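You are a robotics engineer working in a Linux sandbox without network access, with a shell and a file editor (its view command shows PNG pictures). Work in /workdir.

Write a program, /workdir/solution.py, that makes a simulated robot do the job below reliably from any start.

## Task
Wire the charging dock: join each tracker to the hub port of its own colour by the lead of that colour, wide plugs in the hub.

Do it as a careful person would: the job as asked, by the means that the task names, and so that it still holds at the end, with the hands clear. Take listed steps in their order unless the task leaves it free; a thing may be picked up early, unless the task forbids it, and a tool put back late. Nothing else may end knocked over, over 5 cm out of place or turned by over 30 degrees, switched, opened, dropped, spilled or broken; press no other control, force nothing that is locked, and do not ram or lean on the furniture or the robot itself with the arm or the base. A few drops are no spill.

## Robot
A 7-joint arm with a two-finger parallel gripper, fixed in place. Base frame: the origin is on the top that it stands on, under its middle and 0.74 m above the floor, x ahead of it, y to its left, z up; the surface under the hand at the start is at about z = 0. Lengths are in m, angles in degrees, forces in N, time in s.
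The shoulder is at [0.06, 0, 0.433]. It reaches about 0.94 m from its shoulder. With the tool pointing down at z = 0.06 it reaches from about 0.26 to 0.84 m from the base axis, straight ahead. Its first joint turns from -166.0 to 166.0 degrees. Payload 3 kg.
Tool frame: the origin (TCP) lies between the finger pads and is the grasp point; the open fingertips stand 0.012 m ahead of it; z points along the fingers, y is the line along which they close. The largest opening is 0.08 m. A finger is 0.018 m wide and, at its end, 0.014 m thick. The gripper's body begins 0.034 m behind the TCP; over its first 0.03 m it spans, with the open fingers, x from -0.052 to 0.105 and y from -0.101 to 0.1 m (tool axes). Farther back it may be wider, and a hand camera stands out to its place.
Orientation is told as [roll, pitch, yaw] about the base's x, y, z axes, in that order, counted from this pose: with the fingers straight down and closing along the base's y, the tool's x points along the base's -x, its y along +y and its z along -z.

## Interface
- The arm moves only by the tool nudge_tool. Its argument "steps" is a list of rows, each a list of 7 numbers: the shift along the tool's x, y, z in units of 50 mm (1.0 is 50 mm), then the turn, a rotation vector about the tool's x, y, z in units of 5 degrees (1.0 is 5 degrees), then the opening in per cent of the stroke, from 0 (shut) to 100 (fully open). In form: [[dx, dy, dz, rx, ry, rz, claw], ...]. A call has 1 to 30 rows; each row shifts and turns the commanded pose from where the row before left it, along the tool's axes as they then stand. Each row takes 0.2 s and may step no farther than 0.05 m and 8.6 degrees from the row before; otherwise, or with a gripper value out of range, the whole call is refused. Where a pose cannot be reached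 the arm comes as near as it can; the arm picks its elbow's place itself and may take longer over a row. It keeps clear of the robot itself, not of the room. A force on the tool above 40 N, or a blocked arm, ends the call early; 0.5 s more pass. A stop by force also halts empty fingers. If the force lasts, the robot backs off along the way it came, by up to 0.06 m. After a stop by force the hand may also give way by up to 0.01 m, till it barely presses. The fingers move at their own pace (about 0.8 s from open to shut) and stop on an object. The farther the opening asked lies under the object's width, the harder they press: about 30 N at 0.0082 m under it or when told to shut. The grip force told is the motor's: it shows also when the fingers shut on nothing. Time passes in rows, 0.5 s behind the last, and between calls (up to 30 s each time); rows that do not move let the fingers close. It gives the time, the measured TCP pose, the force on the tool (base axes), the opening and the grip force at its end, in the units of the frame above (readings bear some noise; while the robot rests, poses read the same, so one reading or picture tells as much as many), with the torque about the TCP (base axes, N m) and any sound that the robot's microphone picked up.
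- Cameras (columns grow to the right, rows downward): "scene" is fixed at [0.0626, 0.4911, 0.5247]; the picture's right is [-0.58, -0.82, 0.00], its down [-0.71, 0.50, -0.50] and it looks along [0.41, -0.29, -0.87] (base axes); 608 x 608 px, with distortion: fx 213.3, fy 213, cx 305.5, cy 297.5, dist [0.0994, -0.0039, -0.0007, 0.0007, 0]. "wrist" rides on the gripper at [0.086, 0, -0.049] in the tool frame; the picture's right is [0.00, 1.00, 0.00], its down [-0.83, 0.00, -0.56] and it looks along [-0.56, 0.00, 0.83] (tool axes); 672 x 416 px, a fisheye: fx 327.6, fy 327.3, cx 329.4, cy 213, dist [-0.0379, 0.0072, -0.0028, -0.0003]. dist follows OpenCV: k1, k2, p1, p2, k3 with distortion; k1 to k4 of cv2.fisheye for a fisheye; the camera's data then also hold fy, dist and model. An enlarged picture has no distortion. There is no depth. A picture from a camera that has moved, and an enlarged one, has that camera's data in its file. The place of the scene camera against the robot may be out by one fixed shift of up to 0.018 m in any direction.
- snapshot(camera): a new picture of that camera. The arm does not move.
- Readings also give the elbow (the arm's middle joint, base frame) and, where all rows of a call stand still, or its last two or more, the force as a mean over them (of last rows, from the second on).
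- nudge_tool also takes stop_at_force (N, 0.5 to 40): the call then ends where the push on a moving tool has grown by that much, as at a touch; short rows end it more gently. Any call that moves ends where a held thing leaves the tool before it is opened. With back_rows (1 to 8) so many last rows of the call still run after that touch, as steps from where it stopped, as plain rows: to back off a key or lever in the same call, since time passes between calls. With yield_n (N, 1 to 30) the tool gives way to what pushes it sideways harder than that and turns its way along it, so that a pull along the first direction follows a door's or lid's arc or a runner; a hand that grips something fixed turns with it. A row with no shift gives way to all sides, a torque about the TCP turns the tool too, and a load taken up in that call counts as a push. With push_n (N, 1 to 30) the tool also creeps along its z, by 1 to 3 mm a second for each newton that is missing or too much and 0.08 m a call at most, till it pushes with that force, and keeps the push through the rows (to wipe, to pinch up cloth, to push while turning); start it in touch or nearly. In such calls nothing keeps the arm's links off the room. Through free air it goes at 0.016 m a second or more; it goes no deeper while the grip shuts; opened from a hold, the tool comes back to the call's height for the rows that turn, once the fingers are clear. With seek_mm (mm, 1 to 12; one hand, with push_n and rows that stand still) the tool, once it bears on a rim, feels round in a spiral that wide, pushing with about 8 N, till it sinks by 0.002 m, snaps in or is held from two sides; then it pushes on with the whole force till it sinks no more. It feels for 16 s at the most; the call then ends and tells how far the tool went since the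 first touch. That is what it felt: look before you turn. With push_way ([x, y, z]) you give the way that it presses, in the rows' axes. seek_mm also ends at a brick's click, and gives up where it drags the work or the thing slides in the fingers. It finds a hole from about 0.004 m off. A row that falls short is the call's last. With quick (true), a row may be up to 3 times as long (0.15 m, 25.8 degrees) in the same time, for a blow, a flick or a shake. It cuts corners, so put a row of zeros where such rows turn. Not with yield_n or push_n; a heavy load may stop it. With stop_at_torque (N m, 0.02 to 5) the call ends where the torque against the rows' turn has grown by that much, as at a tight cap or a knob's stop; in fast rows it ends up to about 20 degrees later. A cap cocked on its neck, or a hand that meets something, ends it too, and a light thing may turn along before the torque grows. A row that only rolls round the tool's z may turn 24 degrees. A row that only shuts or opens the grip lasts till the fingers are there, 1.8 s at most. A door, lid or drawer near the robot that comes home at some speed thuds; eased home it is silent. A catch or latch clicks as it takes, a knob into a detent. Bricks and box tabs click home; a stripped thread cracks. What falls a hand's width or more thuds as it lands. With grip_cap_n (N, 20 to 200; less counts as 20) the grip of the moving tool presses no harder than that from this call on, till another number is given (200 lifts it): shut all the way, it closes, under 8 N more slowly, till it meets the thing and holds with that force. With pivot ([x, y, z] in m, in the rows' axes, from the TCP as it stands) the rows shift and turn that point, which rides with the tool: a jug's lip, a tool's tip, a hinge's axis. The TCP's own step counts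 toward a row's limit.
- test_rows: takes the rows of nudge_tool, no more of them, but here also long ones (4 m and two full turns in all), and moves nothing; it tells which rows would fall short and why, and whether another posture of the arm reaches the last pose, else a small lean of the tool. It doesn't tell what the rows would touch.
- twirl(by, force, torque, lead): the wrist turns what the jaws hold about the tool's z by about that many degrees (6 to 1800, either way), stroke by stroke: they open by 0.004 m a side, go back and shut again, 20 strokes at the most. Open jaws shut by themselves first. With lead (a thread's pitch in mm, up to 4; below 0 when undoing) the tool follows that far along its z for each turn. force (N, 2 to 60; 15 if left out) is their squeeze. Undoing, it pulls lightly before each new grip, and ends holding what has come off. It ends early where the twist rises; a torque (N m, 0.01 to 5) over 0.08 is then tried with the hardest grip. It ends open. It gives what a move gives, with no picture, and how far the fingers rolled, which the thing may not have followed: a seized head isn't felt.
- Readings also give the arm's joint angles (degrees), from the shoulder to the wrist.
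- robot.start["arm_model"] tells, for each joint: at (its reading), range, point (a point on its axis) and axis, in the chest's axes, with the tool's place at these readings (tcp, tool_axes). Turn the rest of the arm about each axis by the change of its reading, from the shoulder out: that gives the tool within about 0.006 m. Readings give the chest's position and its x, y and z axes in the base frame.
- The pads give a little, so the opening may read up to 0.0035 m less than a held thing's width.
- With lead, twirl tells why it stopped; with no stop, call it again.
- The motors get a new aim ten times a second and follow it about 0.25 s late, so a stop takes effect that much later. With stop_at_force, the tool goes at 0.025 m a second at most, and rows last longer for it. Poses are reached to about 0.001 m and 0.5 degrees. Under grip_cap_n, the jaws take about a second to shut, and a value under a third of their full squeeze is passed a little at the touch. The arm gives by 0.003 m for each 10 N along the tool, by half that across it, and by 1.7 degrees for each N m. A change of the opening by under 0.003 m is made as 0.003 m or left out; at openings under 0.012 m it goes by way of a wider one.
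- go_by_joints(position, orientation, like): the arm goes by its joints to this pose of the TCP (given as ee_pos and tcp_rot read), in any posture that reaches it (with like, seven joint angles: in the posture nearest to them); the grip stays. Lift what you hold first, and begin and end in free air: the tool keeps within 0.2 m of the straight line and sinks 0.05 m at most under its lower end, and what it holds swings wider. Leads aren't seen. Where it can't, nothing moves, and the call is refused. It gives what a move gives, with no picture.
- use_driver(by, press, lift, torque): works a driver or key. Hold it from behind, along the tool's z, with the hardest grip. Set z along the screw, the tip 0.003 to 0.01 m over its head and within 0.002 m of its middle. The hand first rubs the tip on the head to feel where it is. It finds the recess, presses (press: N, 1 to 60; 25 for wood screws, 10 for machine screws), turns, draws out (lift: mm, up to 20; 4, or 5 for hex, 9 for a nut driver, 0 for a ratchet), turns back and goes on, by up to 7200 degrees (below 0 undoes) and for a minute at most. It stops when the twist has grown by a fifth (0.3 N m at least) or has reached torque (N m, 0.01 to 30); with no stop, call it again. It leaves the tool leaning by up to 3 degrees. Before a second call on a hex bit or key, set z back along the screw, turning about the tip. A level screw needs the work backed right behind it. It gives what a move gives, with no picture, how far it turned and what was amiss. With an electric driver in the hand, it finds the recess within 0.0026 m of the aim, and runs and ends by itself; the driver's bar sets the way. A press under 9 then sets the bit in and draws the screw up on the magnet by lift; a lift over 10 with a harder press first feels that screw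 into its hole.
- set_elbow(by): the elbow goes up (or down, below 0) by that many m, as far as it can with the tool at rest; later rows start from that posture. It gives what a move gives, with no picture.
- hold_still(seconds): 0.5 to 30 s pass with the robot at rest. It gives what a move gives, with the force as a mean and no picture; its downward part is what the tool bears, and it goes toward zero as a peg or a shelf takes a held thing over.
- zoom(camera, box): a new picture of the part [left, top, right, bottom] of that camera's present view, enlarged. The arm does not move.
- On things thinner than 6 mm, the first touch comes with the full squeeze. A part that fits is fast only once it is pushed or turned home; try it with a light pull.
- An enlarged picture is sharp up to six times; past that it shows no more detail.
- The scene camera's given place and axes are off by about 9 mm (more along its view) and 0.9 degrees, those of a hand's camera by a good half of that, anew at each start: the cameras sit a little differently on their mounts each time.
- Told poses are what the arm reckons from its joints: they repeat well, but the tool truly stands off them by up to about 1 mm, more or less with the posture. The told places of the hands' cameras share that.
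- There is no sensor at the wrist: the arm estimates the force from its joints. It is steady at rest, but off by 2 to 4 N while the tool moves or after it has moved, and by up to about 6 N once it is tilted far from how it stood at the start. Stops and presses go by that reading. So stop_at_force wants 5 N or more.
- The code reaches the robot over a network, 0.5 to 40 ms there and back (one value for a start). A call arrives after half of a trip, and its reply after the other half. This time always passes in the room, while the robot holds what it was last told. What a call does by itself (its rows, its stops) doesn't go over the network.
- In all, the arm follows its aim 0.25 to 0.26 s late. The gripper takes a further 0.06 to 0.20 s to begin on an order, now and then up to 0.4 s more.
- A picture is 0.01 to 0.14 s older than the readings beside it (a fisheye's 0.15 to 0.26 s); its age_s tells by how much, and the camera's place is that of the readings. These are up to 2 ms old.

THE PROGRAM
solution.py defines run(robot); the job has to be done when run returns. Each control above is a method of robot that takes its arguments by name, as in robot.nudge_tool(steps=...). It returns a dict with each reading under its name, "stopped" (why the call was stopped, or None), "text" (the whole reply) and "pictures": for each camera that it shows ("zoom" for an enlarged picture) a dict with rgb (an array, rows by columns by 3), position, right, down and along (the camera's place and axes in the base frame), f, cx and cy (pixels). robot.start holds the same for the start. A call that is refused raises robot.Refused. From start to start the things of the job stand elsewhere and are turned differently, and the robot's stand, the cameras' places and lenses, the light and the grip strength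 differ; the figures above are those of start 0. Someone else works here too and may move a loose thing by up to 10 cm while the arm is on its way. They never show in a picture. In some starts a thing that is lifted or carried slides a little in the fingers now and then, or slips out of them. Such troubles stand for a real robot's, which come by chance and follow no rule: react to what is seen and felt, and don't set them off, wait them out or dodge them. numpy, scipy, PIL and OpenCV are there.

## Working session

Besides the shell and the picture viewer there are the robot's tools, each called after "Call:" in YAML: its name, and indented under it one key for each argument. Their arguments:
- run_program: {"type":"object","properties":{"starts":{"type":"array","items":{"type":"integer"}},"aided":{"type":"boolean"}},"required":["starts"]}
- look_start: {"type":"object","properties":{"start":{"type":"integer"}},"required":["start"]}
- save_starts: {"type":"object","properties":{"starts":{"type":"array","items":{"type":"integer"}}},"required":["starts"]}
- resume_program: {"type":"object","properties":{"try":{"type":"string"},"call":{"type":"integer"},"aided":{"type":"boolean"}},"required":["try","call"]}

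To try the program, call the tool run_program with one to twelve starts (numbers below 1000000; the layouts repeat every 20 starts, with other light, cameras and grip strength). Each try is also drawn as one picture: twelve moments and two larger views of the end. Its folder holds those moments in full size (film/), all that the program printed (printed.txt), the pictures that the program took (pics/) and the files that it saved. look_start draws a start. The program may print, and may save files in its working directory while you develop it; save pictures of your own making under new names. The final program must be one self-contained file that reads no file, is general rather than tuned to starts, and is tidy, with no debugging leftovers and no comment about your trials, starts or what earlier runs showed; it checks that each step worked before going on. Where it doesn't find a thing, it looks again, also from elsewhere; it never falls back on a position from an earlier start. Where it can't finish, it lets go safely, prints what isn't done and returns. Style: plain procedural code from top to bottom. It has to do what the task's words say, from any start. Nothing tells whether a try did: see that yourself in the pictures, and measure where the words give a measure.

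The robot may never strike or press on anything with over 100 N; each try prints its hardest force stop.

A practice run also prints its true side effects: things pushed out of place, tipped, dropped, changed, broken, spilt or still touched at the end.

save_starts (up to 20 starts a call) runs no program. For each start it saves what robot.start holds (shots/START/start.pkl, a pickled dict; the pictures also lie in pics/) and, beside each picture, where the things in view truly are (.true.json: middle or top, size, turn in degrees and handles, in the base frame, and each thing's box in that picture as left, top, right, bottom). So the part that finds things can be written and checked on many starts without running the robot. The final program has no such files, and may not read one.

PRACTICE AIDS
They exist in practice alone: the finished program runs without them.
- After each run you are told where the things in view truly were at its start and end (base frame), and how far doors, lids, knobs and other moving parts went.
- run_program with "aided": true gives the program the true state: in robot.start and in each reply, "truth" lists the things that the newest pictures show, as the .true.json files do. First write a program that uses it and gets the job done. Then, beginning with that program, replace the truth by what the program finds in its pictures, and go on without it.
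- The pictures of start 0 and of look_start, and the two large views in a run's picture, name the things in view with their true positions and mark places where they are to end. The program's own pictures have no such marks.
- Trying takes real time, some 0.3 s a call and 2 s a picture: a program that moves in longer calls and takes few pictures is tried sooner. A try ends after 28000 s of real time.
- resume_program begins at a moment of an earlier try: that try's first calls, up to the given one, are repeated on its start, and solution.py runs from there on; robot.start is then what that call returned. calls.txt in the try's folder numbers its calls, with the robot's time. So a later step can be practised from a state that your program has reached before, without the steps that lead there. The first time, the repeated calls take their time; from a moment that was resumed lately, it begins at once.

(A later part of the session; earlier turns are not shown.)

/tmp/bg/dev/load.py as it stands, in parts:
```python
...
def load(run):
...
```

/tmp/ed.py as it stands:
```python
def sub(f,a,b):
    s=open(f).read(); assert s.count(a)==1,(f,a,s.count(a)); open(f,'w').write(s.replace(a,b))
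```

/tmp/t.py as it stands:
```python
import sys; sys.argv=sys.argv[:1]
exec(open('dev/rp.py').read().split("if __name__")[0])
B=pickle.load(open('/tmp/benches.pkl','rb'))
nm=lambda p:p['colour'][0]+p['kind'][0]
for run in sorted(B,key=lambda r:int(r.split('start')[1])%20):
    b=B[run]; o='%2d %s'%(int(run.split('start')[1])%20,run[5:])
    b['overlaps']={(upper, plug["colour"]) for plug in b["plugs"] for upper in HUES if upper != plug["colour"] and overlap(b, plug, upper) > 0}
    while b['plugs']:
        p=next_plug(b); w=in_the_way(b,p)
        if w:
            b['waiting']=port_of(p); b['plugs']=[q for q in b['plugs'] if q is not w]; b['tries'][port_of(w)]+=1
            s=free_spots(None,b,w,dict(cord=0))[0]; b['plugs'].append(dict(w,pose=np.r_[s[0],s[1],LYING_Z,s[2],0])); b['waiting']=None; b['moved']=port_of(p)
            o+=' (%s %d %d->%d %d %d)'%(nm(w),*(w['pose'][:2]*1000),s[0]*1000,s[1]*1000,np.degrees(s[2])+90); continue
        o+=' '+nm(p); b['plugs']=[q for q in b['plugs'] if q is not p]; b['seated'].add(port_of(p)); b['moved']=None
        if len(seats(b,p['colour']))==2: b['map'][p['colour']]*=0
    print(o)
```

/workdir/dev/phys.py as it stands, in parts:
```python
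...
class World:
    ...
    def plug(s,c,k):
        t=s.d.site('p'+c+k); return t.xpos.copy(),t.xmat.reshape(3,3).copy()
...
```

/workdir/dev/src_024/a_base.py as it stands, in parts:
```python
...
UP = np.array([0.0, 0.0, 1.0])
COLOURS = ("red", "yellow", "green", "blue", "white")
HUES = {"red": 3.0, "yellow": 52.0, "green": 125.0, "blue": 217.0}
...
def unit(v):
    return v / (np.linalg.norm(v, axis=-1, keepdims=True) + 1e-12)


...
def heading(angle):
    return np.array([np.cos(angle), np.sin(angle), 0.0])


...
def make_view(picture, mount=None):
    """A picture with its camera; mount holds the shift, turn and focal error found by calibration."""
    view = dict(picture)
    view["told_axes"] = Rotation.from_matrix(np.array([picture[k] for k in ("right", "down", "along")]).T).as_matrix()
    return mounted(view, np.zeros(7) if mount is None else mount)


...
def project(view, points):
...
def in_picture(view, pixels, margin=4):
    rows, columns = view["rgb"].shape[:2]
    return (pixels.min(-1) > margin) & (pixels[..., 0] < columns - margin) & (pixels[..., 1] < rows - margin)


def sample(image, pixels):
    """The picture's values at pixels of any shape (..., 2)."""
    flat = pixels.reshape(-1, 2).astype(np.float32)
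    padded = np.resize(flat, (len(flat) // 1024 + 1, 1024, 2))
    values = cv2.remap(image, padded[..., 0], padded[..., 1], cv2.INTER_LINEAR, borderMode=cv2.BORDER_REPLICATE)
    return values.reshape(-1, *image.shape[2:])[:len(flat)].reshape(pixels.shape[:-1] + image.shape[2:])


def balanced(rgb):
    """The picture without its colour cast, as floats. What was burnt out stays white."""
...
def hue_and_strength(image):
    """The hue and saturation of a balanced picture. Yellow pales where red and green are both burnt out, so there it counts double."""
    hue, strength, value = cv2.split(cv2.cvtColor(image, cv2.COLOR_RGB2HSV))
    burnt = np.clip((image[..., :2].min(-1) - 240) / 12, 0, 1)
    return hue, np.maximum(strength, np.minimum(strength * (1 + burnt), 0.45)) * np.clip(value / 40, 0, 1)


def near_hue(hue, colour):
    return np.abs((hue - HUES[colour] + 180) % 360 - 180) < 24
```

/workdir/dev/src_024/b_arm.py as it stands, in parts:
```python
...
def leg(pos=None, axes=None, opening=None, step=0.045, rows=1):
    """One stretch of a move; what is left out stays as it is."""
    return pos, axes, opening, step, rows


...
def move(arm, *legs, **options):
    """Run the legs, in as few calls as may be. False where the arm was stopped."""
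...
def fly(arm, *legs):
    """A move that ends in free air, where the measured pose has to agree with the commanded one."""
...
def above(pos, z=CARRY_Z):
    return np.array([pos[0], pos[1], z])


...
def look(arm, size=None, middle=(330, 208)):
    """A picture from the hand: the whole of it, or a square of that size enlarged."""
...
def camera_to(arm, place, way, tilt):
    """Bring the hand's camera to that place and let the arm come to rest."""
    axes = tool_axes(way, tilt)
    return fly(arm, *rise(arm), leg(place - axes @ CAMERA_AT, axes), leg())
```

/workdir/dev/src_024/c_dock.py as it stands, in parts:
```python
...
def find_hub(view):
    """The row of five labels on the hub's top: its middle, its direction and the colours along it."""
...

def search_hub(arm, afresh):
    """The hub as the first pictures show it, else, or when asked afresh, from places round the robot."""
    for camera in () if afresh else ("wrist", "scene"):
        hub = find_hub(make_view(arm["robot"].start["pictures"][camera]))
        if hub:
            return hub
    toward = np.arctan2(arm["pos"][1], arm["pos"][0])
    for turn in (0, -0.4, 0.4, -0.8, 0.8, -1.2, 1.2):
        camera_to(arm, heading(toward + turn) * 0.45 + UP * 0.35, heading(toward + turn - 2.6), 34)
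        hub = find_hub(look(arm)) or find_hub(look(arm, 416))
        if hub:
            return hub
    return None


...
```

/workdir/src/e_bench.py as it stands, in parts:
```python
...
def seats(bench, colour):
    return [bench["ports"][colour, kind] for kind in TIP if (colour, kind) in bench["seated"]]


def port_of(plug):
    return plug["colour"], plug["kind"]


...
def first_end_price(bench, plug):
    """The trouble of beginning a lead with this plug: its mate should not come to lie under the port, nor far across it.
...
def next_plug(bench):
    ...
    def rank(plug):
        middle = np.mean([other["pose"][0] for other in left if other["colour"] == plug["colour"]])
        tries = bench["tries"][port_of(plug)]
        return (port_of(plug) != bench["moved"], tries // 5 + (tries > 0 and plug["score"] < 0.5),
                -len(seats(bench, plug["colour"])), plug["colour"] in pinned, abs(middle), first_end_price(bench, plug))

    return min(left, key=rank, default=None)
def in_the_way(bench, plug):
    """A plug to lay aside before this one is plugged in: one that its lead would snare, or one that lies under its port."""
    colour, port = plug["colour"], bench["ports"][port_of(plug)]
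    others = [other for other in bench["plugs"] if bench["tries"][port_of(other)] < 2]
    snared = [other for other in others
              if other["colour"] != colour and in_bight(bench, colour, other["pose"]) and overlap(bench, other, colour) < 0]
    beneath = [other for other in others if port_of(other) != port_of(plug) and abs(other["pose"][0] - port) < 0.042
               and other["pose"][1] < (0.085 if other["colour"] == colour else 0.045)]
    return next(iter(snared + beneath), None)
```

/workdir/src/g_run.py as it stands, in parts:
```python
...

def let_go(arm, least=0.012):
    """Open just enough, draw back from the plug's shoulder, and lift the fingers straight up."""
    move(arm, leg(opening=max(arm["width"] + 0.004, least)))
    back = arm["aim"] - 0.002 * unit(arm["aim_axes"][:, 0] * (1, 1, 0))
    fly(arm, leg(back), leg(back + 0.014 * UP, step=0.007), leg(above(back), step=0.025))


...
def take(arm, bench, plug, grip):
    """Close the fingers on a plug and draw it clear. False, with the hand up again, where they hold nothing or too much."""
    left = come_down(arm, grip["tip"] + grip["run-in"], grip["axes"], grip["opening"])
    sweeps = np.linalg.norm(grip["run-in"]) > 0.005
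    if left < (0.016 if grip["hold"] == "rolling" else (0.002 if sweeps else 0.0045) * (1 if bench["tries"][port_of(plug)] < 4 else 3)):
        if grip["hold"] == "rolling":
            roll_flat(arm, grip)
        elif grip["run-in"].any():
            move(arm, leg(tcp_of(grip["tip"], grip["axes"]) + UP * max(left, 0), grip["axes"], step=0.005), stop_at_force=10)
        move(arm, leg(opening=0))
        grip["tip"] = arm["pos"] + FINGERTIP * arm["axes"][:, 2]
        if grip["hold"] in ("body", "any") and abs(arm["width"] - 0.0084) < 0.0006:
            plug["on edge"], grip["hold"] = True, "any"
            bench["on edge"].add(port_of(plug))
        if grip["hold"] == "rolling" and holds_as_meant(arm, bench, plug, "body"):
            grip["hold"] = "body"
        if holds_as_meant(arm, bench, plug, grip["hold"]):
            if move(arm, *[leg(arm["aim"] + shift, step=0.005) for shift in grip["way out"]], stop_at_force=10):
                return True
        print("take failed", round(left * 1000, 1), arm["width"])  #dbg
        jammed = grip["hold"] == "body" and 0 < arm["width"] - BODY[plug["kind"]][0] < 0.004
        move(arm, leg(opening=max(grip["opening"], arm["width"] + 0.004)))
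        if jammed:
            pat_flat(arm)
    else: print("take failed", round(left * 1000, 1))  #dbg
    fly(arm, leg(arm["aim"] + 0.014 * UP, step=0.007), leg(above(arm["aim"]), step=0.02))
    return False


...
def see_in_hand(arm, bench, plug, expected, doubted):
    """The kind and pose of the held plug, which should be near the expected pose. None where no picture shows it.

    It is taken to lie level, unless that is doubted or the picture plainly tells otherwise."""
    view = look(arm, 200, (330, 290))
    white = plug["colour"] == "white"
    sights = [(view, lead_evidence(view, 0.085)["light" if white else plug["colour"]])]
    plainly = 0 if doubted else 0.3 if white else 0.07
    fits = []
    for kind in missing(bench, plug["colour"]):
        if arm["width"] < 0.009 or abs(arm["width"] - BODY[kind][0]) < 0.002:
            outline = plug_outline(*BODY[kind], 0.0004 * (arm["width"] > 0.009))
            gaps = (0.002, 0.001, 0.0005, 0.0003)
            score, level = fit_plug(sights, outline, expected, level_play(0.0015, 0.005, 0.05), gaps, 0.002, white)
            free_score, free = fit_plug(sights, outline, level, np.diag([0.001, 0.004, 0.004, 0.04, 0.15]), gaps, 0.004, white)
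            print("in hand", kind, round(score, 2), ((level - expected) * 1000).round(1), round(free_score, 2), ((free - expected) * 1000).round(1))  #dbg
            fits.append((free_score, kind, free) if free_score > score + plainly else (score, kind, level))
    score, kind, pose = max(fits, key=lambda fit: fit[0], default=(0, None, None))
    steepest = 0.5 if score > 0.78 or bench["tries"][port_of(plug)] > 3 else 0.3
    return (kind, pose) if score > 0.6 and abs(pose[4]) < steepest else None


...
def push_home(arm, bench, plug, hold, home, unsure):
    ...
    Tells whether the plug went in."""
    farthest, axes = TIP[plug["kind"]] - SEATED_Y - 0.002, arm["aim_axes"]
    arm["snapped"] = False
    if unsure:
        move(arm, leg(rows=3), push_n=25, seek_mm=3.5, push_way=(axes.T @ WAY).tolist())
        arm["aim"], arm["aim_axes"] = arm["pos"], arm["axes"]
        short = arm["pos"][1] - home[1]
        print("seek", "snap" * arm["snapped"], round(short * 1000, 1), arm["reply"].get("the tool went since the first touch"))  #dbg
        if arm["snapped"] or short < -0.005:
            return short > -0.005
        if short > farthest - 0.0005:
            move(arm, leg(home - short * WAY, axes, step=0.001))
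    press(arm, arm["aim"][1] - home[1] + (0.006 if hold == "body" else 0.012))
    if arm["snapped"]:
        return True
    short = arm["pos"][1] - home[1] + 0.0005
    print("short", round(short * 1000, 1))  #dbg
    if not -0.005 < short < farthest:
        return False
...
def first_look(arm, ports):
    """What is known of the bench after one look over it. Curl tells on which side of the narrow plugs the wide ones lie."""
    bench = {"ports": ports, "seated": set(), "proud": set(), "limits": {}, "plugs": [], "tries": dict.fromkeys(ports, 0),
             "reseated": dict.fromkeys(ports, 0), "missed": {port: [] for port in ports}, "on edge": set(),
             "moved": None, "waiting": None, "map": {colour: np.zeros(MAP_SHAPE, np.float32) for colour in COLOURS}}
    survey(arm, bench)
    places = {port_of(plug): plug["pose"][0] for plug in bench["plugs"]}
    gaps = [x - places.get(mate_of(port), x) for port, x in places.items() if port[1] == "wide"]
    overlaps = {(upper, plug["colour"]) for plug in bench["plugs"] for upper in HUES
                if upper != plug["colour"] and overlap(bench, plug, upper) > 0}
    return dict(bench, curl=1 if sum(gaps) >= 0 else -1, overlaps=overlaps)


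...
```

View /tmp/m.png

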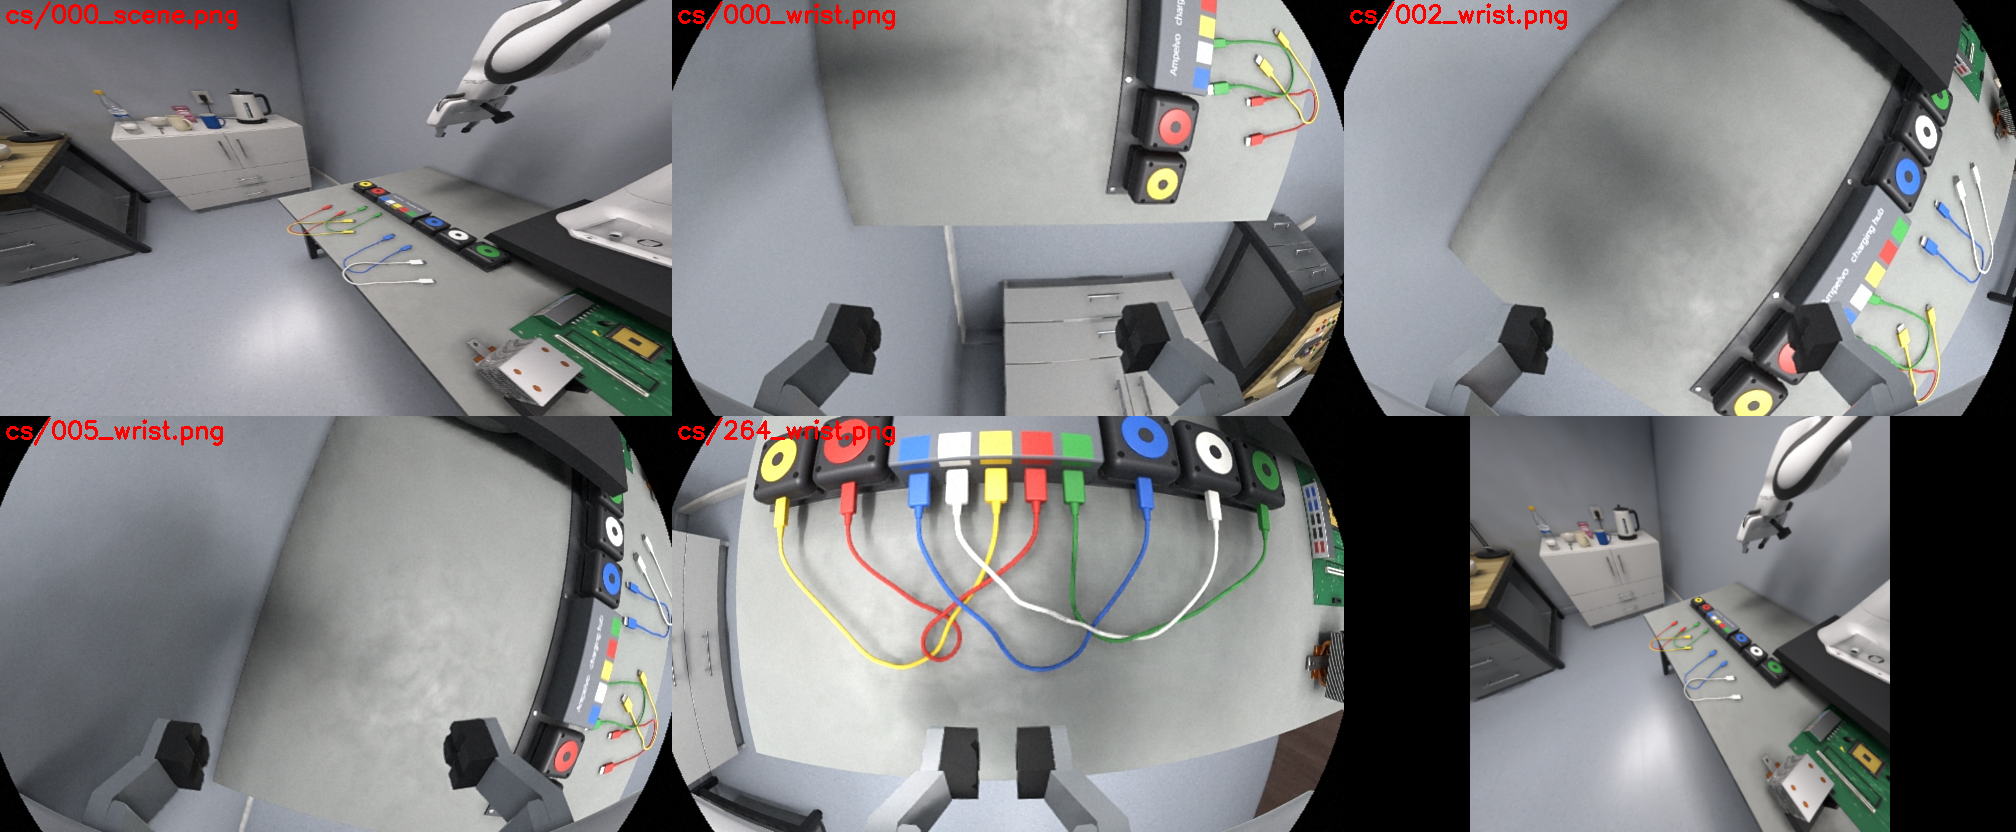

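```bash
cd /workdir; cat dev/load.py; ls shots; cat > /tmp/h.py <<'E'
import sys,glob; sys.argv=sys.argv[:1]
exec(open('dev/rp.py').read().split("if __name__")[0])
for s in sorted(map(int,[d.split('/')[1] for d in glob.glob('shots/*')]),key=lambda s:(s%20,s)):
    st=pickle.load(open(f'shots/{s}/start.pkl','rb'))
    h=[find_hub(make_view(st['pictures'][c])) for c in ('wrist','scene')]
    p=st['pictures']['scene']
    print(s,st['ee_pos'],st['tcp_rot'],[x and x['middle'][:2].round(3) for x in h],np.round(p['position'],2),np.round(p['along'],2),round(p['f']))
E
python3 /tmp/h.py
```

```text
import pickle, glob, cv2, numpy as np
def load(run):
    L=[]; f=open(run+'/log.pkl','rb')
    while True:
        try: L.append(pickle.load(f))
        except EOFError: break
    files=sorted(x for x in glob.glob(run+'/pics/*.png') if not x.split('/')[-1].startswith('000'))
    k=0
    for n,kw,r in L[1:]:
        for c,p in r.get('pictures',{}).items():
            if k<len(files): p['file']=files[k]
            k+=1
    return L
def pics(L):
    out=[]
    for n,kw,r in L[1:]:
        for c,p in r.get('pictures',{}).items():
            if 'file' in p: out.append(p)
    return out
def rgb(p):
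    return dict(p,rgb=cv2.imread(p['file'])[:,:,::-1].copy())
def src(*names):
    return ''.join(open('src/'+n).read() for n in names)
0
1
10
11
12
13
14
15
16
17
18
19
2
3
4
5
6
7
8
9
0 [0.2704, 0.3633, 0.3107] [-0.1, 0.1, -0.1] [array([0.276, 0.26 ]), array([0.26 , 0.255])] [0.06 0.49 0.52] [ 0.41 -0.29 -0.87] 213
1 [0.3492, 0.337, 0.3212] [0.0, 0.0, 0.0] [array([0.376, 0.256]), None] [0.07 0.64 0.53] [ 0.66 -0.24 -0.71] 229
2 [0.3464, 0.3401, 0.287] [0.0, 0.0, 0.0] [None, None] [0.22 0.63 0.53] [ 0.   -0.62 -0.78] 212
3 [0.1441, 0.5029, 0.3606] [0.0, 0.0, 0.0] [array([0.313, 0.215]), None] [0.39 0.64 0.68] [-0.24 -0.43 -0.87] 283
4 [0.4254, 0.2326, 0.3311] [0.0, 0.0, -0.2] [None, None] [0.22 0.63 0.69] [ 0.13 -0.59 -0.8 ] 289
5 [0.5156, 0.2181, 0.2601] [0.0, 0.0, 0.0] [None, None] [0.06 0.64 0.69] [ 0.4  -0.43 -0.81] 290
6 [0.4337, 0.2257, 0.3443] [0.0, 0.0, 0.1] [None, None] [0.22 0.63 0.53] [ 0.07 -0.75 -0.66] 240
7 [0.2362, 0.3567, 0.3388] [0.0, 0.0, 0.0] [array([0.373, 0.264]), array([0.379, 0.275])] [0.23 0.63 0.53] [ 0.29 -0.6  -0.75] 259
8 [-0.0491, 0.4082, 0.3511] [0.1, 0.0, 0.1] [None, array([0.294, 0.178])] [0.38 0.5  0.68] [-0.49 -0.09 -0.87] 243
9 [0.488, 0.0969, 0.3436] [0.0, 0.0, 0.0] [None, None] [0.23 0.63 0.69] [ 0.3  -0.54 -0.79] 203
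10 [0.3322, 0.4264, 0.3311] [0.0, 0.0, -0.1] [array([0.373, 0.257]), array([0.387, 0.247])] [0.23 0.63 0.53] [ 0.23 -0.56 -0.79] 254
11 [0.2226, 0.4963, 0.2692] [0.0, 0.0, 0.0] [array([0.367, 0.261]), array([0.368, 0.264])] [0.39 0.5  0.52] [-0.22 -0.04 -0.98] 218
12 [0.2698, 0.3092, 0.3542] [0.0, 0.0, 0.0] [array([0.38, 0.26]), None] [0.23 0.64 0.68] [ 0.17 -0.41 -0.9 ] 275
13 [0.2117, 0.3338, 0.3293] [0.0, 0.0, 0.0] [array([0.376, 0.262]), array([0.372, 0.264])] [0.07 0.5  0.53] [ 0.57 -0.1  -0.81] 267
14 [0.474, 0.1015, 0.2707] [0.0, 0.1, 0.1] [None, None] [0.06 0.63 0.53] [ 0.42 -0.53 -0.74] 225
15 [0.2119, 0.3643, 0.3287] [0.0, 0.0, -0.1] [array([0.33 , 0.263]), None] [0.22 0.64 0.68] [-0.03 -0.38 -0.92] 240
16 [0.4506, 0.1283, 0.2738] [0.0, 0.0, 0.1] [None, None] [0.22 0.63 0.69] [ 0.08 -0.57 -0.81] 254
17 [0.5123, 0.2258, 0.2698] [0.0, 0.0, -0.1] [None, None] [0.22 0.49 0.68] [ 0.06 -0.26 -0.96] 208
18 [0.3753, 0.2685, 0.3534] [0.0, 0.1, -0.1] [array([0.37 , 0.256]), array([0.384, 0.272])] [0.07 0.49 0.53] [ 0.64 -0.19 -0.74] 194
19 [0.4802, 0.2879, 0.3331] [0.0, -0.1, 0.0] [None, array([0.37 , 0.276])] [0.07 0.5  0.53] [ 0.61 -0.11 -0.78] 192
```

```bash
cd /workdir; cat > /tmp/h.py <<'E'
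import sys,glob; sys.argv=sys.argv[:1]
exec(open('dev/rp.py').read().split("if __name__")[0])
runs=sorted(glob.glob('runs/01[3-9]_*')+glob.glob('runs/02[2-4]_*'),key=lambda r:int(r.split('start')[1])%20)
import json
seen=set()
for r in runs:
    s=int(r.split('start')[1])
    if s in seen: continue
    seen.add(s)
    st=pickle.load(open(r+'/log.pkl','rb'))[2]
    h=[find_hub(make_view(st['pictures'][c])) for c in ('wrist','scene')]
    p=st['pictures']['scene']
    print(s%20,s,st['ee_pos'],[x and x['middle'][:2].round(3) for x in h],np.round(p['position'],2),np.round(p['along'],2),round(p['f']))
E
python3 /tmp/h.py
```

```text
0 140 [0.4797, 0.2177, 0.2965] [None, None] [0.22 0.63 0.53] [ 0.07 -0.68 -0.73] 215
0 120 [0.0698, 0.4645, 0.3083] [array([0.279, 0.26 ]), None] [0.39 0.65 0.68] [-0.24 -0.03 -0.97] 203
0 100 [0.2208, 0.4517, 0.2599] [array([0.273, 0.262]), None] [0.22 0.64 0.52] [ 0.11 -0.41 -0.91] 245
1 21 [0.4619, 0.3117, 0.3543] [None, None] [0.07 0.64 0.53] [ 0.63 -0.38 -0.67] 229
1 41 [0.0838, 0.375, 0.3513] [array([0.375, 0.258]), None] [0.22 0.63 0.69] [ 0.13 -0.59 -0.8 ] 259
2 82 [0.1209, 0.4391, 0.2751] [array([0.268, 0.269]), None] [0.39 0.63 0.53] [-0.22 -0.54 -0.81] 207
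2 62 [0.4246, 0.2348, 0.3501] [None, array([0.274, 0.261])] [0.23 0.49 0.68] [ 0.3  -0.17 -0.94] 202
2 122 [0.4813, 0.2849, 0.267] [None, array([0.273, 0.267])] [0.22 0.49 0.68] [ 0.13 -0.28 -0.95] 259
2 102 [0.2985, 0.4006, 0.3023] [array([0.273, 0.258]), None] [0.06 0.64 0.68] [ 0.29 -0.32 -0.9 ] 270
2 142 [0.4649, 0.3119, 0.2908] [None, array([0.283, 0.247])] [0.4  0.49 0.52] [ 0.11 -0.29 -0.95] 198
3 63 [0.4185, 0.3719, 0.3471] [None, None] [0.06 0.63 0.69] [ 0.21 -0.5  -0.84] 271
3 43 [0.5146, 0.22, 0.3611] [None, None] [0.39 0.63 0.53] [-0.2  -0.7  -0.69] 232
3 83 [0.4798, 0.2212, 0.2911] [None, None] [0.23 0.63 0.69] [ 0.29 -0.52 -0.8 ] 204Traceback (most recent call last):
  File "/tmp/h.py", line 11, in <module>
    h=[find_hub(make_view(st['pictures'][c])) for c in ('wrist','scene')]
                          ~~~~~~~~~~~~~~^^^
KeyError: 'wrist'
```

```bash
cd /workdir; sed -i "s/    h=\[find_hub/    if 'wrist' not in st.get('pictures',{}): continue\n    h=[find_hub/" /tmp/h.py; python3 /tmp/h.py
```

```text
0 140 [0.4797, 0.2177, 0.2965] [None, None] [0.22 0.63 0.53] [ 0.07 -0.68 -0.73] 215
0 120 [0.0698, 0.4645, 0.3083] [array([0.279, 0.26 ]), None] [0.39 0.65 0.68] [-0.24 -0.03 -0.97] 203
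0 100 [0.2208, 0.4517, 0.2599] [array([0.273, 0.262]), None] [0.22 0.64 0.52] [ 0.11 -0.41 -0.91] 245
1 21 [0.4619, 0.3117, 0.3543] [None, None] [0.07 0.64 0.53] [ 0.63 -0.38 -0.67] 229
1 41 [0.0838, 0.375, 0.3513] [array([0.375, 0.258]), None] [0.22 0.63 0.69] [ 0.13 -0.59 -0.8 ] 259
2 82 [0.1209, 0.4391, 0.2751] [array([0.268, 0.269]), None] [0.39 0.63 0.53] [-0.22 -0.54 -0.81] 207
2 62 [0.4246, 0.2348, 0.3501] [None, array([0.274, 0.261])] [0.23 0.49 0.68] [ 0.3  -0.17 -0.94] 202
2 122 [0.4813, 0.2849, 0.267] [None, array([0.273, 0.267])] [0.22 0.49 0.68] [ 0.13 -0.28 -0.95] 259
2 102 [0.2985, 0.4006, 0.3023] [array([0.273, 0.258]), None] [0.06 0.64 0.68] [ 0.29 -0.32 -0.9 ] 270
2 142 [0.4649, 0.3119, 0.2908] [None, array([0.283, 0.247])] [0.4  0.49 0.52] [ 0.11 -0.29 -0.95] 198
3 63 [0.4185, 0.3719, 0.3471] [None, None] [0.06 0.63 0.69] [ 0.21 -0.5  -0.84] 271
3 43 [0.5146, 0.22, 0.3611] [None, None] [0.39 0.63 0.53] [-0.2  -0.7  -0.69] 232
3 83 [0.4798, 0.2212, 0.2911] [None, None] [0.23 0.63 0.69] [ 0.29 -0.52 -0.8 ] 204
5 65 [0.2199, 0.4109, 0.2598] [None, None] [0.06 0.64 0.52] [ 0.37 -0.2  -0.91] 224
5 145 [0.4818, 0.1684, 0.3313] [None, array([0.392, 0.262])] [0.4  0.49 0.68] [-0.12 -0.27 -0.96] 264
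6 46 [0.4525, 0.1742, 0.3504] [None, None] [0.23 0.49 0.68] [ 0.19 -0.43 -0.88] 237
7 47 [0.2881, 0.3289, 0.2903] [array([0.373, 0.265]), None] [0.07 0.63 0.53] [ 0.52 -0.51 -0.68] 208
7 107 [0.1557, 0.4018, 0.3401] [array([0.386, 0.258]), None] [0.23 0.64 0.68] [ 0.23 -0.37 -0.9 ] 246
8 28 [-0.0258, 0.4669, 0.2659] [None, None] [0.39 0.64 0.53] [-0.44 -0.4  -0.8 ] 246
8 68 [0.0773, 0.4224, 0.2841] [None, array([0.283, 0.208])] [0.39 0.49 0.68] [-0.33 -0.36 -0.87] 266
8 88 [-0.0081, 0.4651, 0.3394] [None, None] [0.39 0.64 0.69] [-0.32 -0.43 -0.84] 245
8 128 [0.2541, 0.3132, 0.3433] [array([0.275, 0.212]), None] [0.22 0.49 0.52] [-0.15 -0.46 -0.88] 198
8 148 [0.0307, 0.4852, 0.2893] [None, array([0.281, 0.21 ])] [0.39 0.49 0.68] [-0.28 -0.21 -0.94] 241
9 149 [0.4807, 0.2862, 0.2714] [None, array([0.286, 0.212])] [0.22 0.49 0.68] [ 0.1  -0.38 -0.92] 225
9 109 [0.4853, 0.1831, 0.2612] [None, None] [0.06 0.63 0.53] [ 0.29 -0.66 -0.69] 285
10 50 [0.4227, 0.1506, 0.2606] [array([0.384, 0.259]), array([0.379, 0.252])] [0.39 0.49 0.52] [-0.19 -0.4  -0.9 ] 198
10 130 [0.5122, 0.2268, 0.2748] [None, None] [0.23 0.63 0.53] [ 0.26 -0.56 -0.79] 227
11 91 [0.3926, 0.2848, 0.2838] [array([0.374, 0.258]), array([0.381, 0.261])] [0.23 0.49 0.52] [ 0.3  -0.3  -0.91] 202
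11 131 [0.2652, 0.4064, 0.3015] [array([0.373, 0.266]), None] [0.23 0.64 0.52] [ 0.24 -0.45 -0.86] 238
12 32 [0.4284, 0.2709, 0.2692] [None, array([0.381, 0.272])] [0.23 0.5  0.68] [ 0.31  0.1  -0.94] 201
13 73 [0.4575, 0.0285, 0.313] [array([0.378, 0.255]), None] [0.41 0.64 0.69] [ 0.24 -0.43 -0.87] 229
13 93 [0.3864, 0.3537, 0.3495] [array([0.378, 0.265]), None] [0.06 0.63 0.69] [ 0.31 -0.56 -0.77] 260
13 133 [0.4799, 0.0464, 0.3071] [None, None] [0.07 0.64 0.53] [ 0.62 -0.35 -0.7 ] 204
14 114 [0.3653, 0.3193, 0.2701] [array([0.371, 0.261]), None] [0.06 0.64 0.68] [ 0.28 -0.27 -0.92] 229
14 134 [0.4221, 0.239, 0.3362] [None, array([0.386, 0.254])] [0.07 0.5  0.69] [ 0.54  0.03 -0.84] 202
14 154 [-0.0407, 0.5509, 0.3634] [None, None] [0.06 0.64 0.68] [ 0.23 -0.44 -0.86] 298
15 135 [0.177, 0.3454, 0.3551] [array([0.323, 0.272]), array([0.335, 0.252])] [0.39 0.49 0.53] [-0.34 -0.47 -0.82] 192
15 115 [0.2066, 0.5132, 0.3453] [array([0.321, 0.264]), None] [0.39 0.63 0.53] [-0.3  -0.53 -0.8 ] 254
15 155 [-0.0351, 0.5157, 0.2817] [None, None] [0.39 0.64 0.53] [-0.44 -0.4  -0.8 ] 195
16 116 [0.3561, 0.3731, 0.3251] [array([0.37, 0.26]), None] [0.06 0.64 0.68] [ 0.43 -0.17 -0.89] 259
16 136 [0.4592, 0.1769, 0.3433] [None, None] [0.22 0.63 0.69] [ 0.13 -0.59 -0.8 ] 255
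16 156 [0.3607, 0.3096, 0.2874] [array([0.373, 0.257]), None] [0.06 0.64 0.68] [ 0.39 -0.16 -0.91] 211
17 117 [0.2015, 0.4411, 0.297] [array([0.379, 0.262]), None] [0.39 0.63 0.53] [-0.22 -0.52 -0.83] 256
17 157 [0.4099, 0.2772, 0.3557] [array([0.372, 0.262]), None] [0.07 0.64 0.53] [ 0.64 -0.32 -0.7 ] 215
18 98 [0.0317, 0.5437, 0.3471] [None, array([0.382, 0.268])] [0.22 0.64 0.68] [-0.12 -0.43 -0.89] 290
18 118 [0.3559, 0.2426, 0.2662] [array([0.373, 0.256]), None] [0.06 0.64 0.69] [ 0.42 -0.42 -0.8 ] 250
18 158 [0.5463, 0.0546, 0.3408] [None, None] [0.07 0.64 0.69] [ 0.53 -0.31 -0.79] 244
18 138 [-0.0382, 0.5214, 0.2662] [None, array([0.391, 0.263])] [0.39 0.5  0.68] [-0.32 -0.1  -0.94] 241
19 79 [0.1073, 0.4968, 0.3127] [None, None] [0.4  0.63 0.69] [-0.03 -0.54 -0.84] 224
```

```bash
cd /workdir; python3 - <<'E'
import sys; sys.path.insert(0,'/tmp')
from ed import sub
sub('/workdir/src/c_dock.py','''def search_hub(arm, afresh):
    """The hub as the first pictures show it, else, or when asked afresh, from places round the robot."""
    for camera in () if afresh else ("wrist", "scene"):
        hub = find_hub(make_view(arm["robot"].start["pictures"][camera]))
        if hub:
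            return hub
    toward = np.arctan2(arm["pos"][1], arm["pos"][0])
    for turn in (0, -0.4, 0.4, -0.8, 0.8, -1.2, 1.2):
        camera_to(arm, heading(toward + turn) * 0.45 + UP * 0.35, heading(toward + turn - 2.6), 34)
        hub = find_hub(look(arm)) or find_hub(look(arm, 416))
        if hub:
            return hub
    return None
''','''def most_colourful(views):
    """The place within the arm's reach round which the pictures show most of all the leads' colours."""
    places = np.stack(np.meshgrid(*2 * [np.arange(-200, 201) * 0.004], 0.03), -1)[:, :, 0]
    shown = np.zeros((len(HUES), *places.shape[:2]), np.float32)
    for view in views:
        hue, strength = hue_and_strength(balanced(view["rgb"]))
        pixels = project(view, places)
        seen = in_picture(view, pixels) & (unit(places - view["centre"]) @ view["axes"][:, 2] > 0.45)
        shown += [sample(np.float32(near_hue(hue, colour) & (strength > 0.4)), pixels) * seen for colour in HUES]
    scores = np.prod([np.minimum(cv2.GaussianBlur(layer, (0, 0), 20), 0.03) + 1e-4 for layer in shown], 0)
    reach = np.linalg.norm(places, axis=-1)
    return places.reshape(-1, 3)[np.argmax(scores * (reach > 0.35) * (reach < 0.62))]


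def search_hub(arm, afresh):
    """The hub as the first pictures show it, else, or when asked afresh, from above the coloured things and round them."""
    views = [make_view(picture) for picture in arm["robot"].start["pictures"].values()]
    hub = None if afresh else next(filter(None, map(find_hub, views[::-1])), None)
    for count in range(7):
        if hub:
            break
        place = most_colourful(views)
        way = heading(np.arctan2(place[1], place[0]) - 2.4)
        camera_to(arm, above(place, 0.35) + 0.03 * min(count, 3) * heading(2.4 * count), way, 34)
        views.append(look(arm))
        hub = find_hub(views[-1]) or find_hub(look(arm, 416))
    return hub
''')
E
cat > /tmp/h.py <<'E'
import sys,glob,time; sys.argv=sys.argv[:1]
exec(open('dev/rp.py').read().split("if __name__")[0])
runs=sorted(glob.glob('runs/01[3-9]_*')+glob.glob('runs/02[2-4]_*'),key=lambda r:int(r.split('start')[1])%20)
S={}
for r in runs:
    st=pickle.load(open(r+'/log.pkl','rb'))[2]
    if 'wrist' in st.get('pictures',{}): S[int(r.split('start')[1])]=st
for s in range(20): S[s]=pickle.load(open(f'shots/{s}/start.pkl','rb'))
print(list(st['pictures']))
for s in sorted(S,key=lambda s:s%20):
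    st=S[s]; V=[make_view(p) for p in st['pictures'].values()]; t=time.time()
    print(s%20,s,bool(any(map(find_hub,V))),most_colourful(V)[:2].round(2),[most_colourful([v])[:2].round(2) for v in V],round(time.time()-t,1))
E
python3 /tmp/h.py
```

```text
['scene', 'wrist']
0 140 False [0.25 0.26] [array([0.26, 0.24]), array([0.47, 0.34])] 0.9
0 120 True [0.25 0.24] [array([0.25, 0.25]), array([0.29, 0.27])] 1.1
0 100 True [0.27 0.28] [array([-0.16,  0.31]), array([0.28, 0.26])] 1.1
0 0 True [0.23 0.26] [array([0.26, 0.25]), array([0.29, 0.26])] 1.0
1 21 False [0.34 0.23] [array([0.37, 0.23]), array([0.44, 0.3 ])] 0.9
1 41 True [0.33 0.28] [array([0.39, 0.28]), array([0.38, 0.28])] 0.9
1 1 True [0.32 0.28] [array([0.35, 0.25]), array([0.37, 0.27])] 0.9
2 82 True [0.25 0.24] [array([0.28, 0.26]), array([0.27, 0.28])] 1.1
2 62 True [0.28 0.26] [array([0.26, 0.25]), array([0.37, 0.26])] 0.9
2 122 True [0.26 0.26] [array([0.26, 0.26]), array([0.39, 0.24])] 0.7
2 102 True [0.26 0.24] [array([0.28, 0.26]), array([0.3 , 0.27])] 0.8
2 142 True [0.26 0.26] [array([0.26, 0.24]), array([0.41, 0.18])] 0.7
2 2 False [0.24 0.32] [array([0.27, 0.27]), array([0.33, 0.28])] 0.8
3 63 False [0.3  0.23] [array([0.33, 0.2 ]), array([0.37, 0.22])] 0.8
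3 43 False [0.29 0.21] [array([0.3, 0.2]), array([0.46, 0.14])] 0.8
3 83 False [0.28 0.22] [array([0.29, 0.21]), array([0.42, 0.21])] 0.8
3 3 True [0.3  0.18] [array([0.32, 0.21]), array([0.29, 0.21])] 1.0
4 44 True [0.32 0.27] [array([0.35, 0.26]), array([0.38, 0.24])] 1.0
4 4 False [0.32 0.3 ] [array([0.36, 0.26]), array([0.41, 0.3 ])] 1.1
5 65 False [0.37 0.31] [array([0.37, 0.29]), array([0.37, 0.29])] 0.9
5 145 True [0.37 0.27] [array([0.37, 0.26]), array([0.45, 0.31])] 0.7
5 5 False [0.36 0.29] [array([0.38, 0.26]), array([0.48, 0.28])] 0.8
6 46 False [0.31 0.22] [array([0.32, 0.2 ]), array([0.41, 0.23])] 0.9
6 6 False [0.3  0.23] [array([0.32, 0.2 ]), array([0.39, 0.25])] 0.9
7 47 True [0.32 0.26] [array([0.36, 0.26]), array([0.37, 0.28])] 1.0
7 107 True [0.34 0.27] [array([0.38, 0.26]), array([0.4 , 0.28])] 1.0
7 7 True [0.32 0.29] [array([0.36, 0.27]), array([0.39, 0.27])] 0.8
8 28 False [0.3  0.18] [array([0.28, 0.21]), array([0.25, 0.31])] 1.0
8 68 True [0.28 0.2 ] [array([0.29, 0.21]), array([0.28, 0.24])] 0.9
8 88 False [0.25 0.25] [array([0.28, 0.21]), array([0.24, 0.27])] 1.0
8 128 True [0.26 0.24] [array([0.23, 0.26]), array([0.28, 0.21])] 1.0
8 148 True [0.3  0.19] [array([0.28, 0.21]), array([0.28, 0.21])] 0.8
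8 8 True [0.29 0.2 ] [array([0.31, 0.18]), array([0.33, 0.23])] 0.9
9 149 True [0.28 0.22] [array([0.29, 0.2 ]), array([0.42, 0.13])] 0.8
9 109 False [0.26 0.23] [array([0.27, 0.22]), array([0.45, 0.28])] 1.0
9 9 False [0.29 0.24] [array([0.29, 0.22]), array([0.46, 0.26])] 0.9
10 50 True [0.38 0.29] [array([0.38, 0.26]), array([0.42, 0.31])] 0.9
10 130 False [0.41 0.28] [array([0.4 , 0.26]), array([0.46, 0.28])] 1.0
10 10 True [0.42 0.31] [array([0.39, 0.25]), array([0.4 , 0.28])] 0.9
11 91 True [0.35 0.27] [array([0.38, 0.25]), array([0.42, 0.28])] 0.8
11 131 True [0.47 0.3 ] [array([0.5 , 0.28]), array([0.41, 0.27])] 0.9
11 11 True [0.32 0.24] [array([0.36, 0.26]), array([0.36, 0.25])] 0.8
12 32 True [0.37 0.3 ] [array([0.39, 0.27]), array([0.43, 0.28])] 0.9
12 12 True [0.33 0.22] [array([0.37, 0.24]), array([0.41, 0.28])] 1.0
13 73 True [0.37 0.29] [array([0.38, 0.26]), array([0.41, 0.3 ])] 1.0
13 93 True [0.35 0.29] [array([0.35, 0.25]), array([0.41, 0.27])] 1.0
13 133 False [0.4 0.3] [array([0.38, 0.26]), array([0.42, 0.31])] 0.8
13 13 True [0.37 0.23] [array([0.36, 0.29]), array([0.4 , 0.28])] 0.8
14 114 True [0.34 0.28] [array([0.36, 0.27]), array([0.4 , 0.26])] 1.0
14 134 True [0.34 0.27] [array([0.39, 0.25]), array([0.42, 0.27])] 0.8
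14 154 False [0.39 0.33] [array([0.39, 0.27]), array([0.38, 0.35])] 0.9
14 14 False [0.37 0.29] [array([0.37, 0.26]), array([0.44, 0.31])] 1.0
15 135 True [0.29 0.27] [array([0.33, 0.26]), array([0.35, 0.28])] 0.9
15 115 True [0.28 0.22] [array([0.33, 0.27]), array([0.33, 0.27])] 0.9
15 155 False [0.29 0.25] [array([0.3 , 0.27]), array([0.33, 0.31])] 1.0
15 15 True [0.28 0.24] [array([0.35, 0.26]), array([0.32, 0.27])] 1.0
16 116 True [0.33 0.2 ] [array([0.38, 0.27]), array([0.37, 0.27])] 1.0
16 136 False [0.36 0.27] [array([0.4 , 0.25]), array([0.44, 0.28])] 0.9
16 156 True [0.33 0.21] [array([0.38, 0.24]), array([0.38, 0.26])] 1.0
16 16 False [0.35 0.27] [array([0.38, 0.24]), array([0.41, 0.29])] 1.0
17 117 True [0.34 0.2 ] [array([0.36, 0.25]), array([0.38, 0.27])] 0.9
17 157 True [0.34 0.28] [array([0.39, 0.27]), array([0.4 , 0.26])] 0.9
17 17 False [0.37 0.25] [array([0.37, 0.23]), array([0.49, 0.28])] 0.9
18 98 True [0.33 0.32] [array([0.38, 0.27]), array([0.34, 0.26])] 0.7
18 118 True [0.33 0.31] [array([0.36, 0.26]), array([0.4 , 0.28])] 0.9
18 158 False [0.39 0.3 ] [array([0.39, 0.26]), array([0.45, 0.33])] 1.0
18 138 True [0.36 0.36] [array([0.37, 0.26]), array([0.36, 0.36])] 0.9
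18 18 True [0.33 0.26] [array([0.37, 0.26]), array([0.41, 0.26])] 0.9
19 79 False [0.38 0.32] [array([0.38, 0.25]), array([0.34, 0.28])] 1.1
19 19 True [0.37 0.31] [array([0.37, 0.27]), array([0.45, 0.31])] 0.9
```

```bash
cd /workdir; python3 - <<'E'
import sys; sys.path.insert(0,'/tmp')
from ed import sub
sub('/workdir/src/c_dock.py','''    views = [make_view(picture) for picture in arm["robot"].start["pictures"].values()]
    hub = None if afresh else next(filter(None, map(find_hub, views[::-1])), None)
''','''    views = [make_view(arm["robot"].start["pictures"][camera]) for camera in ("wrist", "scene")]
    hub = None if afresh else find_hub(views[0]) or find_hub(views[1])
''')
sub('/workdir/src/e_bench.py','''               and other["pose"][1] < (0.085 if other["colour"] == colour else 0.045)]
''','''               and other["pose"][1] < (0.085 if other["colour"] == colour else 0.045 * (plug["kind"] == "wide"))]
''')
sub('/workdir/src/e_bench.py','''        middle = np.mean([other["pose"][0] for other in left if other["colour"] == plug["colour"]])
        tries = bench["tries"][port_of(plug)]
        return (port_of(plug) != bench["moved"], tries // 5 + (tries > 0 and plug["score"] < 0.5),
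                -len(seats(bench, plug["colour"])), plug["colour"] in pinned, abs(middle), first_end_price(bench, plug))
''','''        colour, tries = plug["colour"], bench["tries"][port_of(plug)]
        return (port_of(plug) != bench["moved"], tries // 5 + (tries > 0 and plug["score"] < 0.5),
                -len(seats(bench, colour)), colour in pinned, abs(bench["middles"][colour]), first_end_price(bench, plug))
''')
sub('/workdir/src/g_run.py','''    return dict(bench, curl=1 if sum(gaps) >= 0 else -1, overlaps=overlaps)
''','''    middles = {colour: np.mean([x for port, x in places.items() if port[0] == colour] or [np.inf]) for colour in COLOURS}
    return dict(bench, curl=1 if sum(gaps) >= 0 else -1, overlaps=overlaps, middles=middles)
''')
# hooking
sub('/workdir/src/g_run.py','''def let_go(arm, least=0.012):
    """Open just enough, draw back from the plug's shoulder, and lift the fingers straight up."""
    move(arm, leg(opening=max(arm["width"] + 0.004, least)))
    back = arm["aim"] - 0.002 * unit(arm["aim_axes"][:, 0] * (1, 1, 0))
    fly(arm, leg(back), leg(back + 0.014 * UP, step=0.007), leg(above(back), step=0.025))
''','''def lift_off(arm, place):
    """Lift the open fingers straight up from a place. Once past the ports they open wide, so that nothing stays hooked."""
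    fly(arm, leg(place), leg(place + 0.014 * UP, step=0.007), leg(above(place, max(place[2] + 0.014, 0.065)), step=0.025),
        leg(above(place), opening=max(arm["opening"], 0.026), step=0.013))


def let_go(arm, least=0.012):
    """Open just enough, draw back from the plug's shoulder, and lift the fingers."""
    move(arm, leg(opening=max(arm["width"] + 0.004, least)))
    lift_off(arm, arm["aim"] - 0.002 * unit(arm["aim_axes"][:, 0] * (1, 1, 0)))
''')
sub('/workdir/src/g_run.py','''    fly(arm, leg(arm["aim"] + 0.014 * UP, step=0.007), leg(above(arm["aim"]), step=0.02))
    return False
''','''    lift_off(arm, arm["aim"])
    return False
''')
sub('/workdir/src/g_run.py','''    plainly = 0 if doubted else 0.3 if white else 0.07
''','''    plainly = 0 if doubted else 0.07 if not white else 0.12 if arm["width"] < 0.009 else 0.3
''')
sub('/workdir/src/g_run.py','''        if arm["snapped"] or short < -0.005:
            return short > -0.005
''','''        if short < -0.005 or abs(arm["pos"][0] - home[0]) > 0.0045 and not arm["snapped"]:
            return False
        if arm["snapped"]:
            return True
''')
E
sed -i "s/    while b\['plugs'\]:/    b['middles']={c:np.mean([p['pose'][0] for p in b['plugs'] if p['colour']==c] or [9]) for c in COLOURS}\n    while b['plugs']:/" /tmp/t.py; python3 /tmp/t.py > /tmp/t_after.txt; diff /tmp/t_before.txt /tmp/t_after.txt; grep -h "^seek" runs/02[234]_*/trace.txt | awk '{print}' | sort | uniq | head -70
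```

```text
17c17
<  9 022_start109 gn gw yn yw bw bn rn rw ww wn
---
>  9 022_start109 gn (bw -63 28->-4 60 17) gw yn yw bw bn rn rw ww wn
23c23
< 14 022_start114 gn gw (rn 133 127->70 170 -17) (yw 153 36->250 60 0) yn yw rn rw bw bn ww wn
---
> 14 022_start114 gn gw (rn 133 127->70 170 -17) (yw 153 36->250 60 0) yn yw bw bn rn rw ww wn
25c25
< 16 022_start116 gn gw yn yw bw bn rn rw ww wn
---
> 16 022_start116 gn (bw -90 20->-19 100 17) gw yn yw bw bn rn rw ww wn
seek  -0.4 [-0.0012, -0.0032, 0.0013]
seek  -1.3 [0.0, -0.0036, 0.0013]
seek  -1.6 [0.0061, -0.0084, -0.0012]
seek  -16.4 [-0.0018, -0.0207, -0.0027]
seek  -16.6 [-0.0037, -0.021, 0.0005]
seek  -17.7 [-0.0007, -0.0175, 0.0036]
seek  -2.1 [0.0002, -0.004, 0.0006]
seek  -23.0 [0.0043, -0.0323, -0.0038]
seek  1.2 [-0.0009, -0.003, -0.0015]
seek  1.7 [-0.0011, -0.0023, 0.0004]
seek  2.3 [0.0013, -0.0027, 0.0023]
seek  2.3 [0.0025, -0.0051, -0.0006]
seek  2.7 [-0.0005, -0.0068, -0.0004]
seek  3.0 [-0.0003, -0.0028, -0.002]
seek  3.0 [0.0009, -0.0063, -0.0027]
seek  3.3 [-0.0006, -0.0024, 0.0009]
seek  3.4 [-0.0001, -0.0029, -0.0009]
seek  3.5 [0.0004, -0.0071, -0.0022]
seek  3.8 [0.0013, -0.0003, 0.0018]
seek  4.1 [0.0005, -0.0018, -0.0044]
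seek  4.4 [-0.0005, -0.0005, -0.0025]
seek  5.2 [-0.0002, -0.0052, -0.0001]
seek  6.9 [0.0015, -0.0011, -0.0009]
seek  7.7 [0.002, 0.0, 0.0019]
seek  7.8 [0.0015, 0.0, 0.0021]
seek  8.3 [-0.0013, 0.0, 0.0018]
seek  9.0 [-0.0013, 0.0002, -0.0017]
seek  9.9 [0.0006, -0.0004, -0.0012]
seek snap -0.0 [-0.0002, -0.0074, 0.0009]
seek snap -0.2 [0.0005, -0.0103, -0.0007]
seek snap -0.2 [0.0015, -0.0111, -0.002]
seek snap -0.3 [-0.0002, -0.007, 0.0005]
seek snap -0.3 [0.0005, -0.007, 0.0009]
seek snap -0.4 [0.0007, -0.0082, 0.0012]
seek snap -0.5 [0.0005, -0.0065, -0.001]
seek snap -0.5 [0.0012, -0.0107, -0.002]
seek snap -0.6 [0.0008, -0.011, 0.0]
seek snap -0.7 [-0.0003, -0.0069, 0.0012]
seek snap -0.7 [-0.0003, -0.0102, -0.0006]
seek snap -0.7 [-0.0005, -0.0069, 0.0011]
seek snap -0.7 [0.0016, -0.0106, -0.0011]
seek snap -0.8 [0.0004, -0.0105, 0.002]
seek snap -0.8 [0.0007, -0.0102, -0.0012]
seek snap -0.9 [0.0002, -0.0067, 0.0013]
seek snap -0.9 [0.0002, -0.0096, -0.0018]
seek snap -1.0 [-0.0012, -0.0072, 0.002]
seek snap -1.1 [-0.0011, -0.0069, -0.0008]
seek snap -1.1 [0.0015, -0.0059, 0.0005]
seek snap -1.2 [0.0004, -0.0071, 0.0021]
seek snap -1.2 [0.0009, -0.0093, -0.001]
seek snap -1.3 [-0.0003, -0.0073, 0.0012]
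seek snap -1.3 [0.0002, -0.0102, -0.001]
seek snap -1.3 [0.0004, -0.0108, -0.0019]
seek snap -1.3 [0.0005, -0.0058, 0.0008]
seek snap -1.3 [0.0008, -0.0073, -0.0007]
seek snap -1.4 [0.0004, -0.0076, 0.0018]
seek snap -1.7 [-0.0001, -0.0077, 0.0015]
seek snap -1.8 [-0.0002, -0.0054, 0.0011]
seek snap -1.8 [-0.0005, -0.0058, 0.001]
seek snap -1.9 [-0.0005, -0.0068, 0.0015]
seek snap -1.9 [0.0, -0.0055, 0.0009]
seek snap -2.0 [0.0003, -0.0083, 0.0006]
seek snap -2.0 [0.0009, -0.0071, 0.0014]
seek snap -2.3 [-0.0002, -0.006, 0.0013]
seek snap -2.4 [0.0001, -0.0067, 0.0047]
seek snap -2.4 [0.0004, -0.0068, 0.0006]
seek snap -2.5 [-0.0005, -0.0062, 0.001]
seek snap -2.5 [0.0006, -0.0068, 0.0004]
seek snap -2.5 [0.0008, -0.0077, 0.0007]
seek snap -2.5 [0.0012, -0.0064, 0.003]
```

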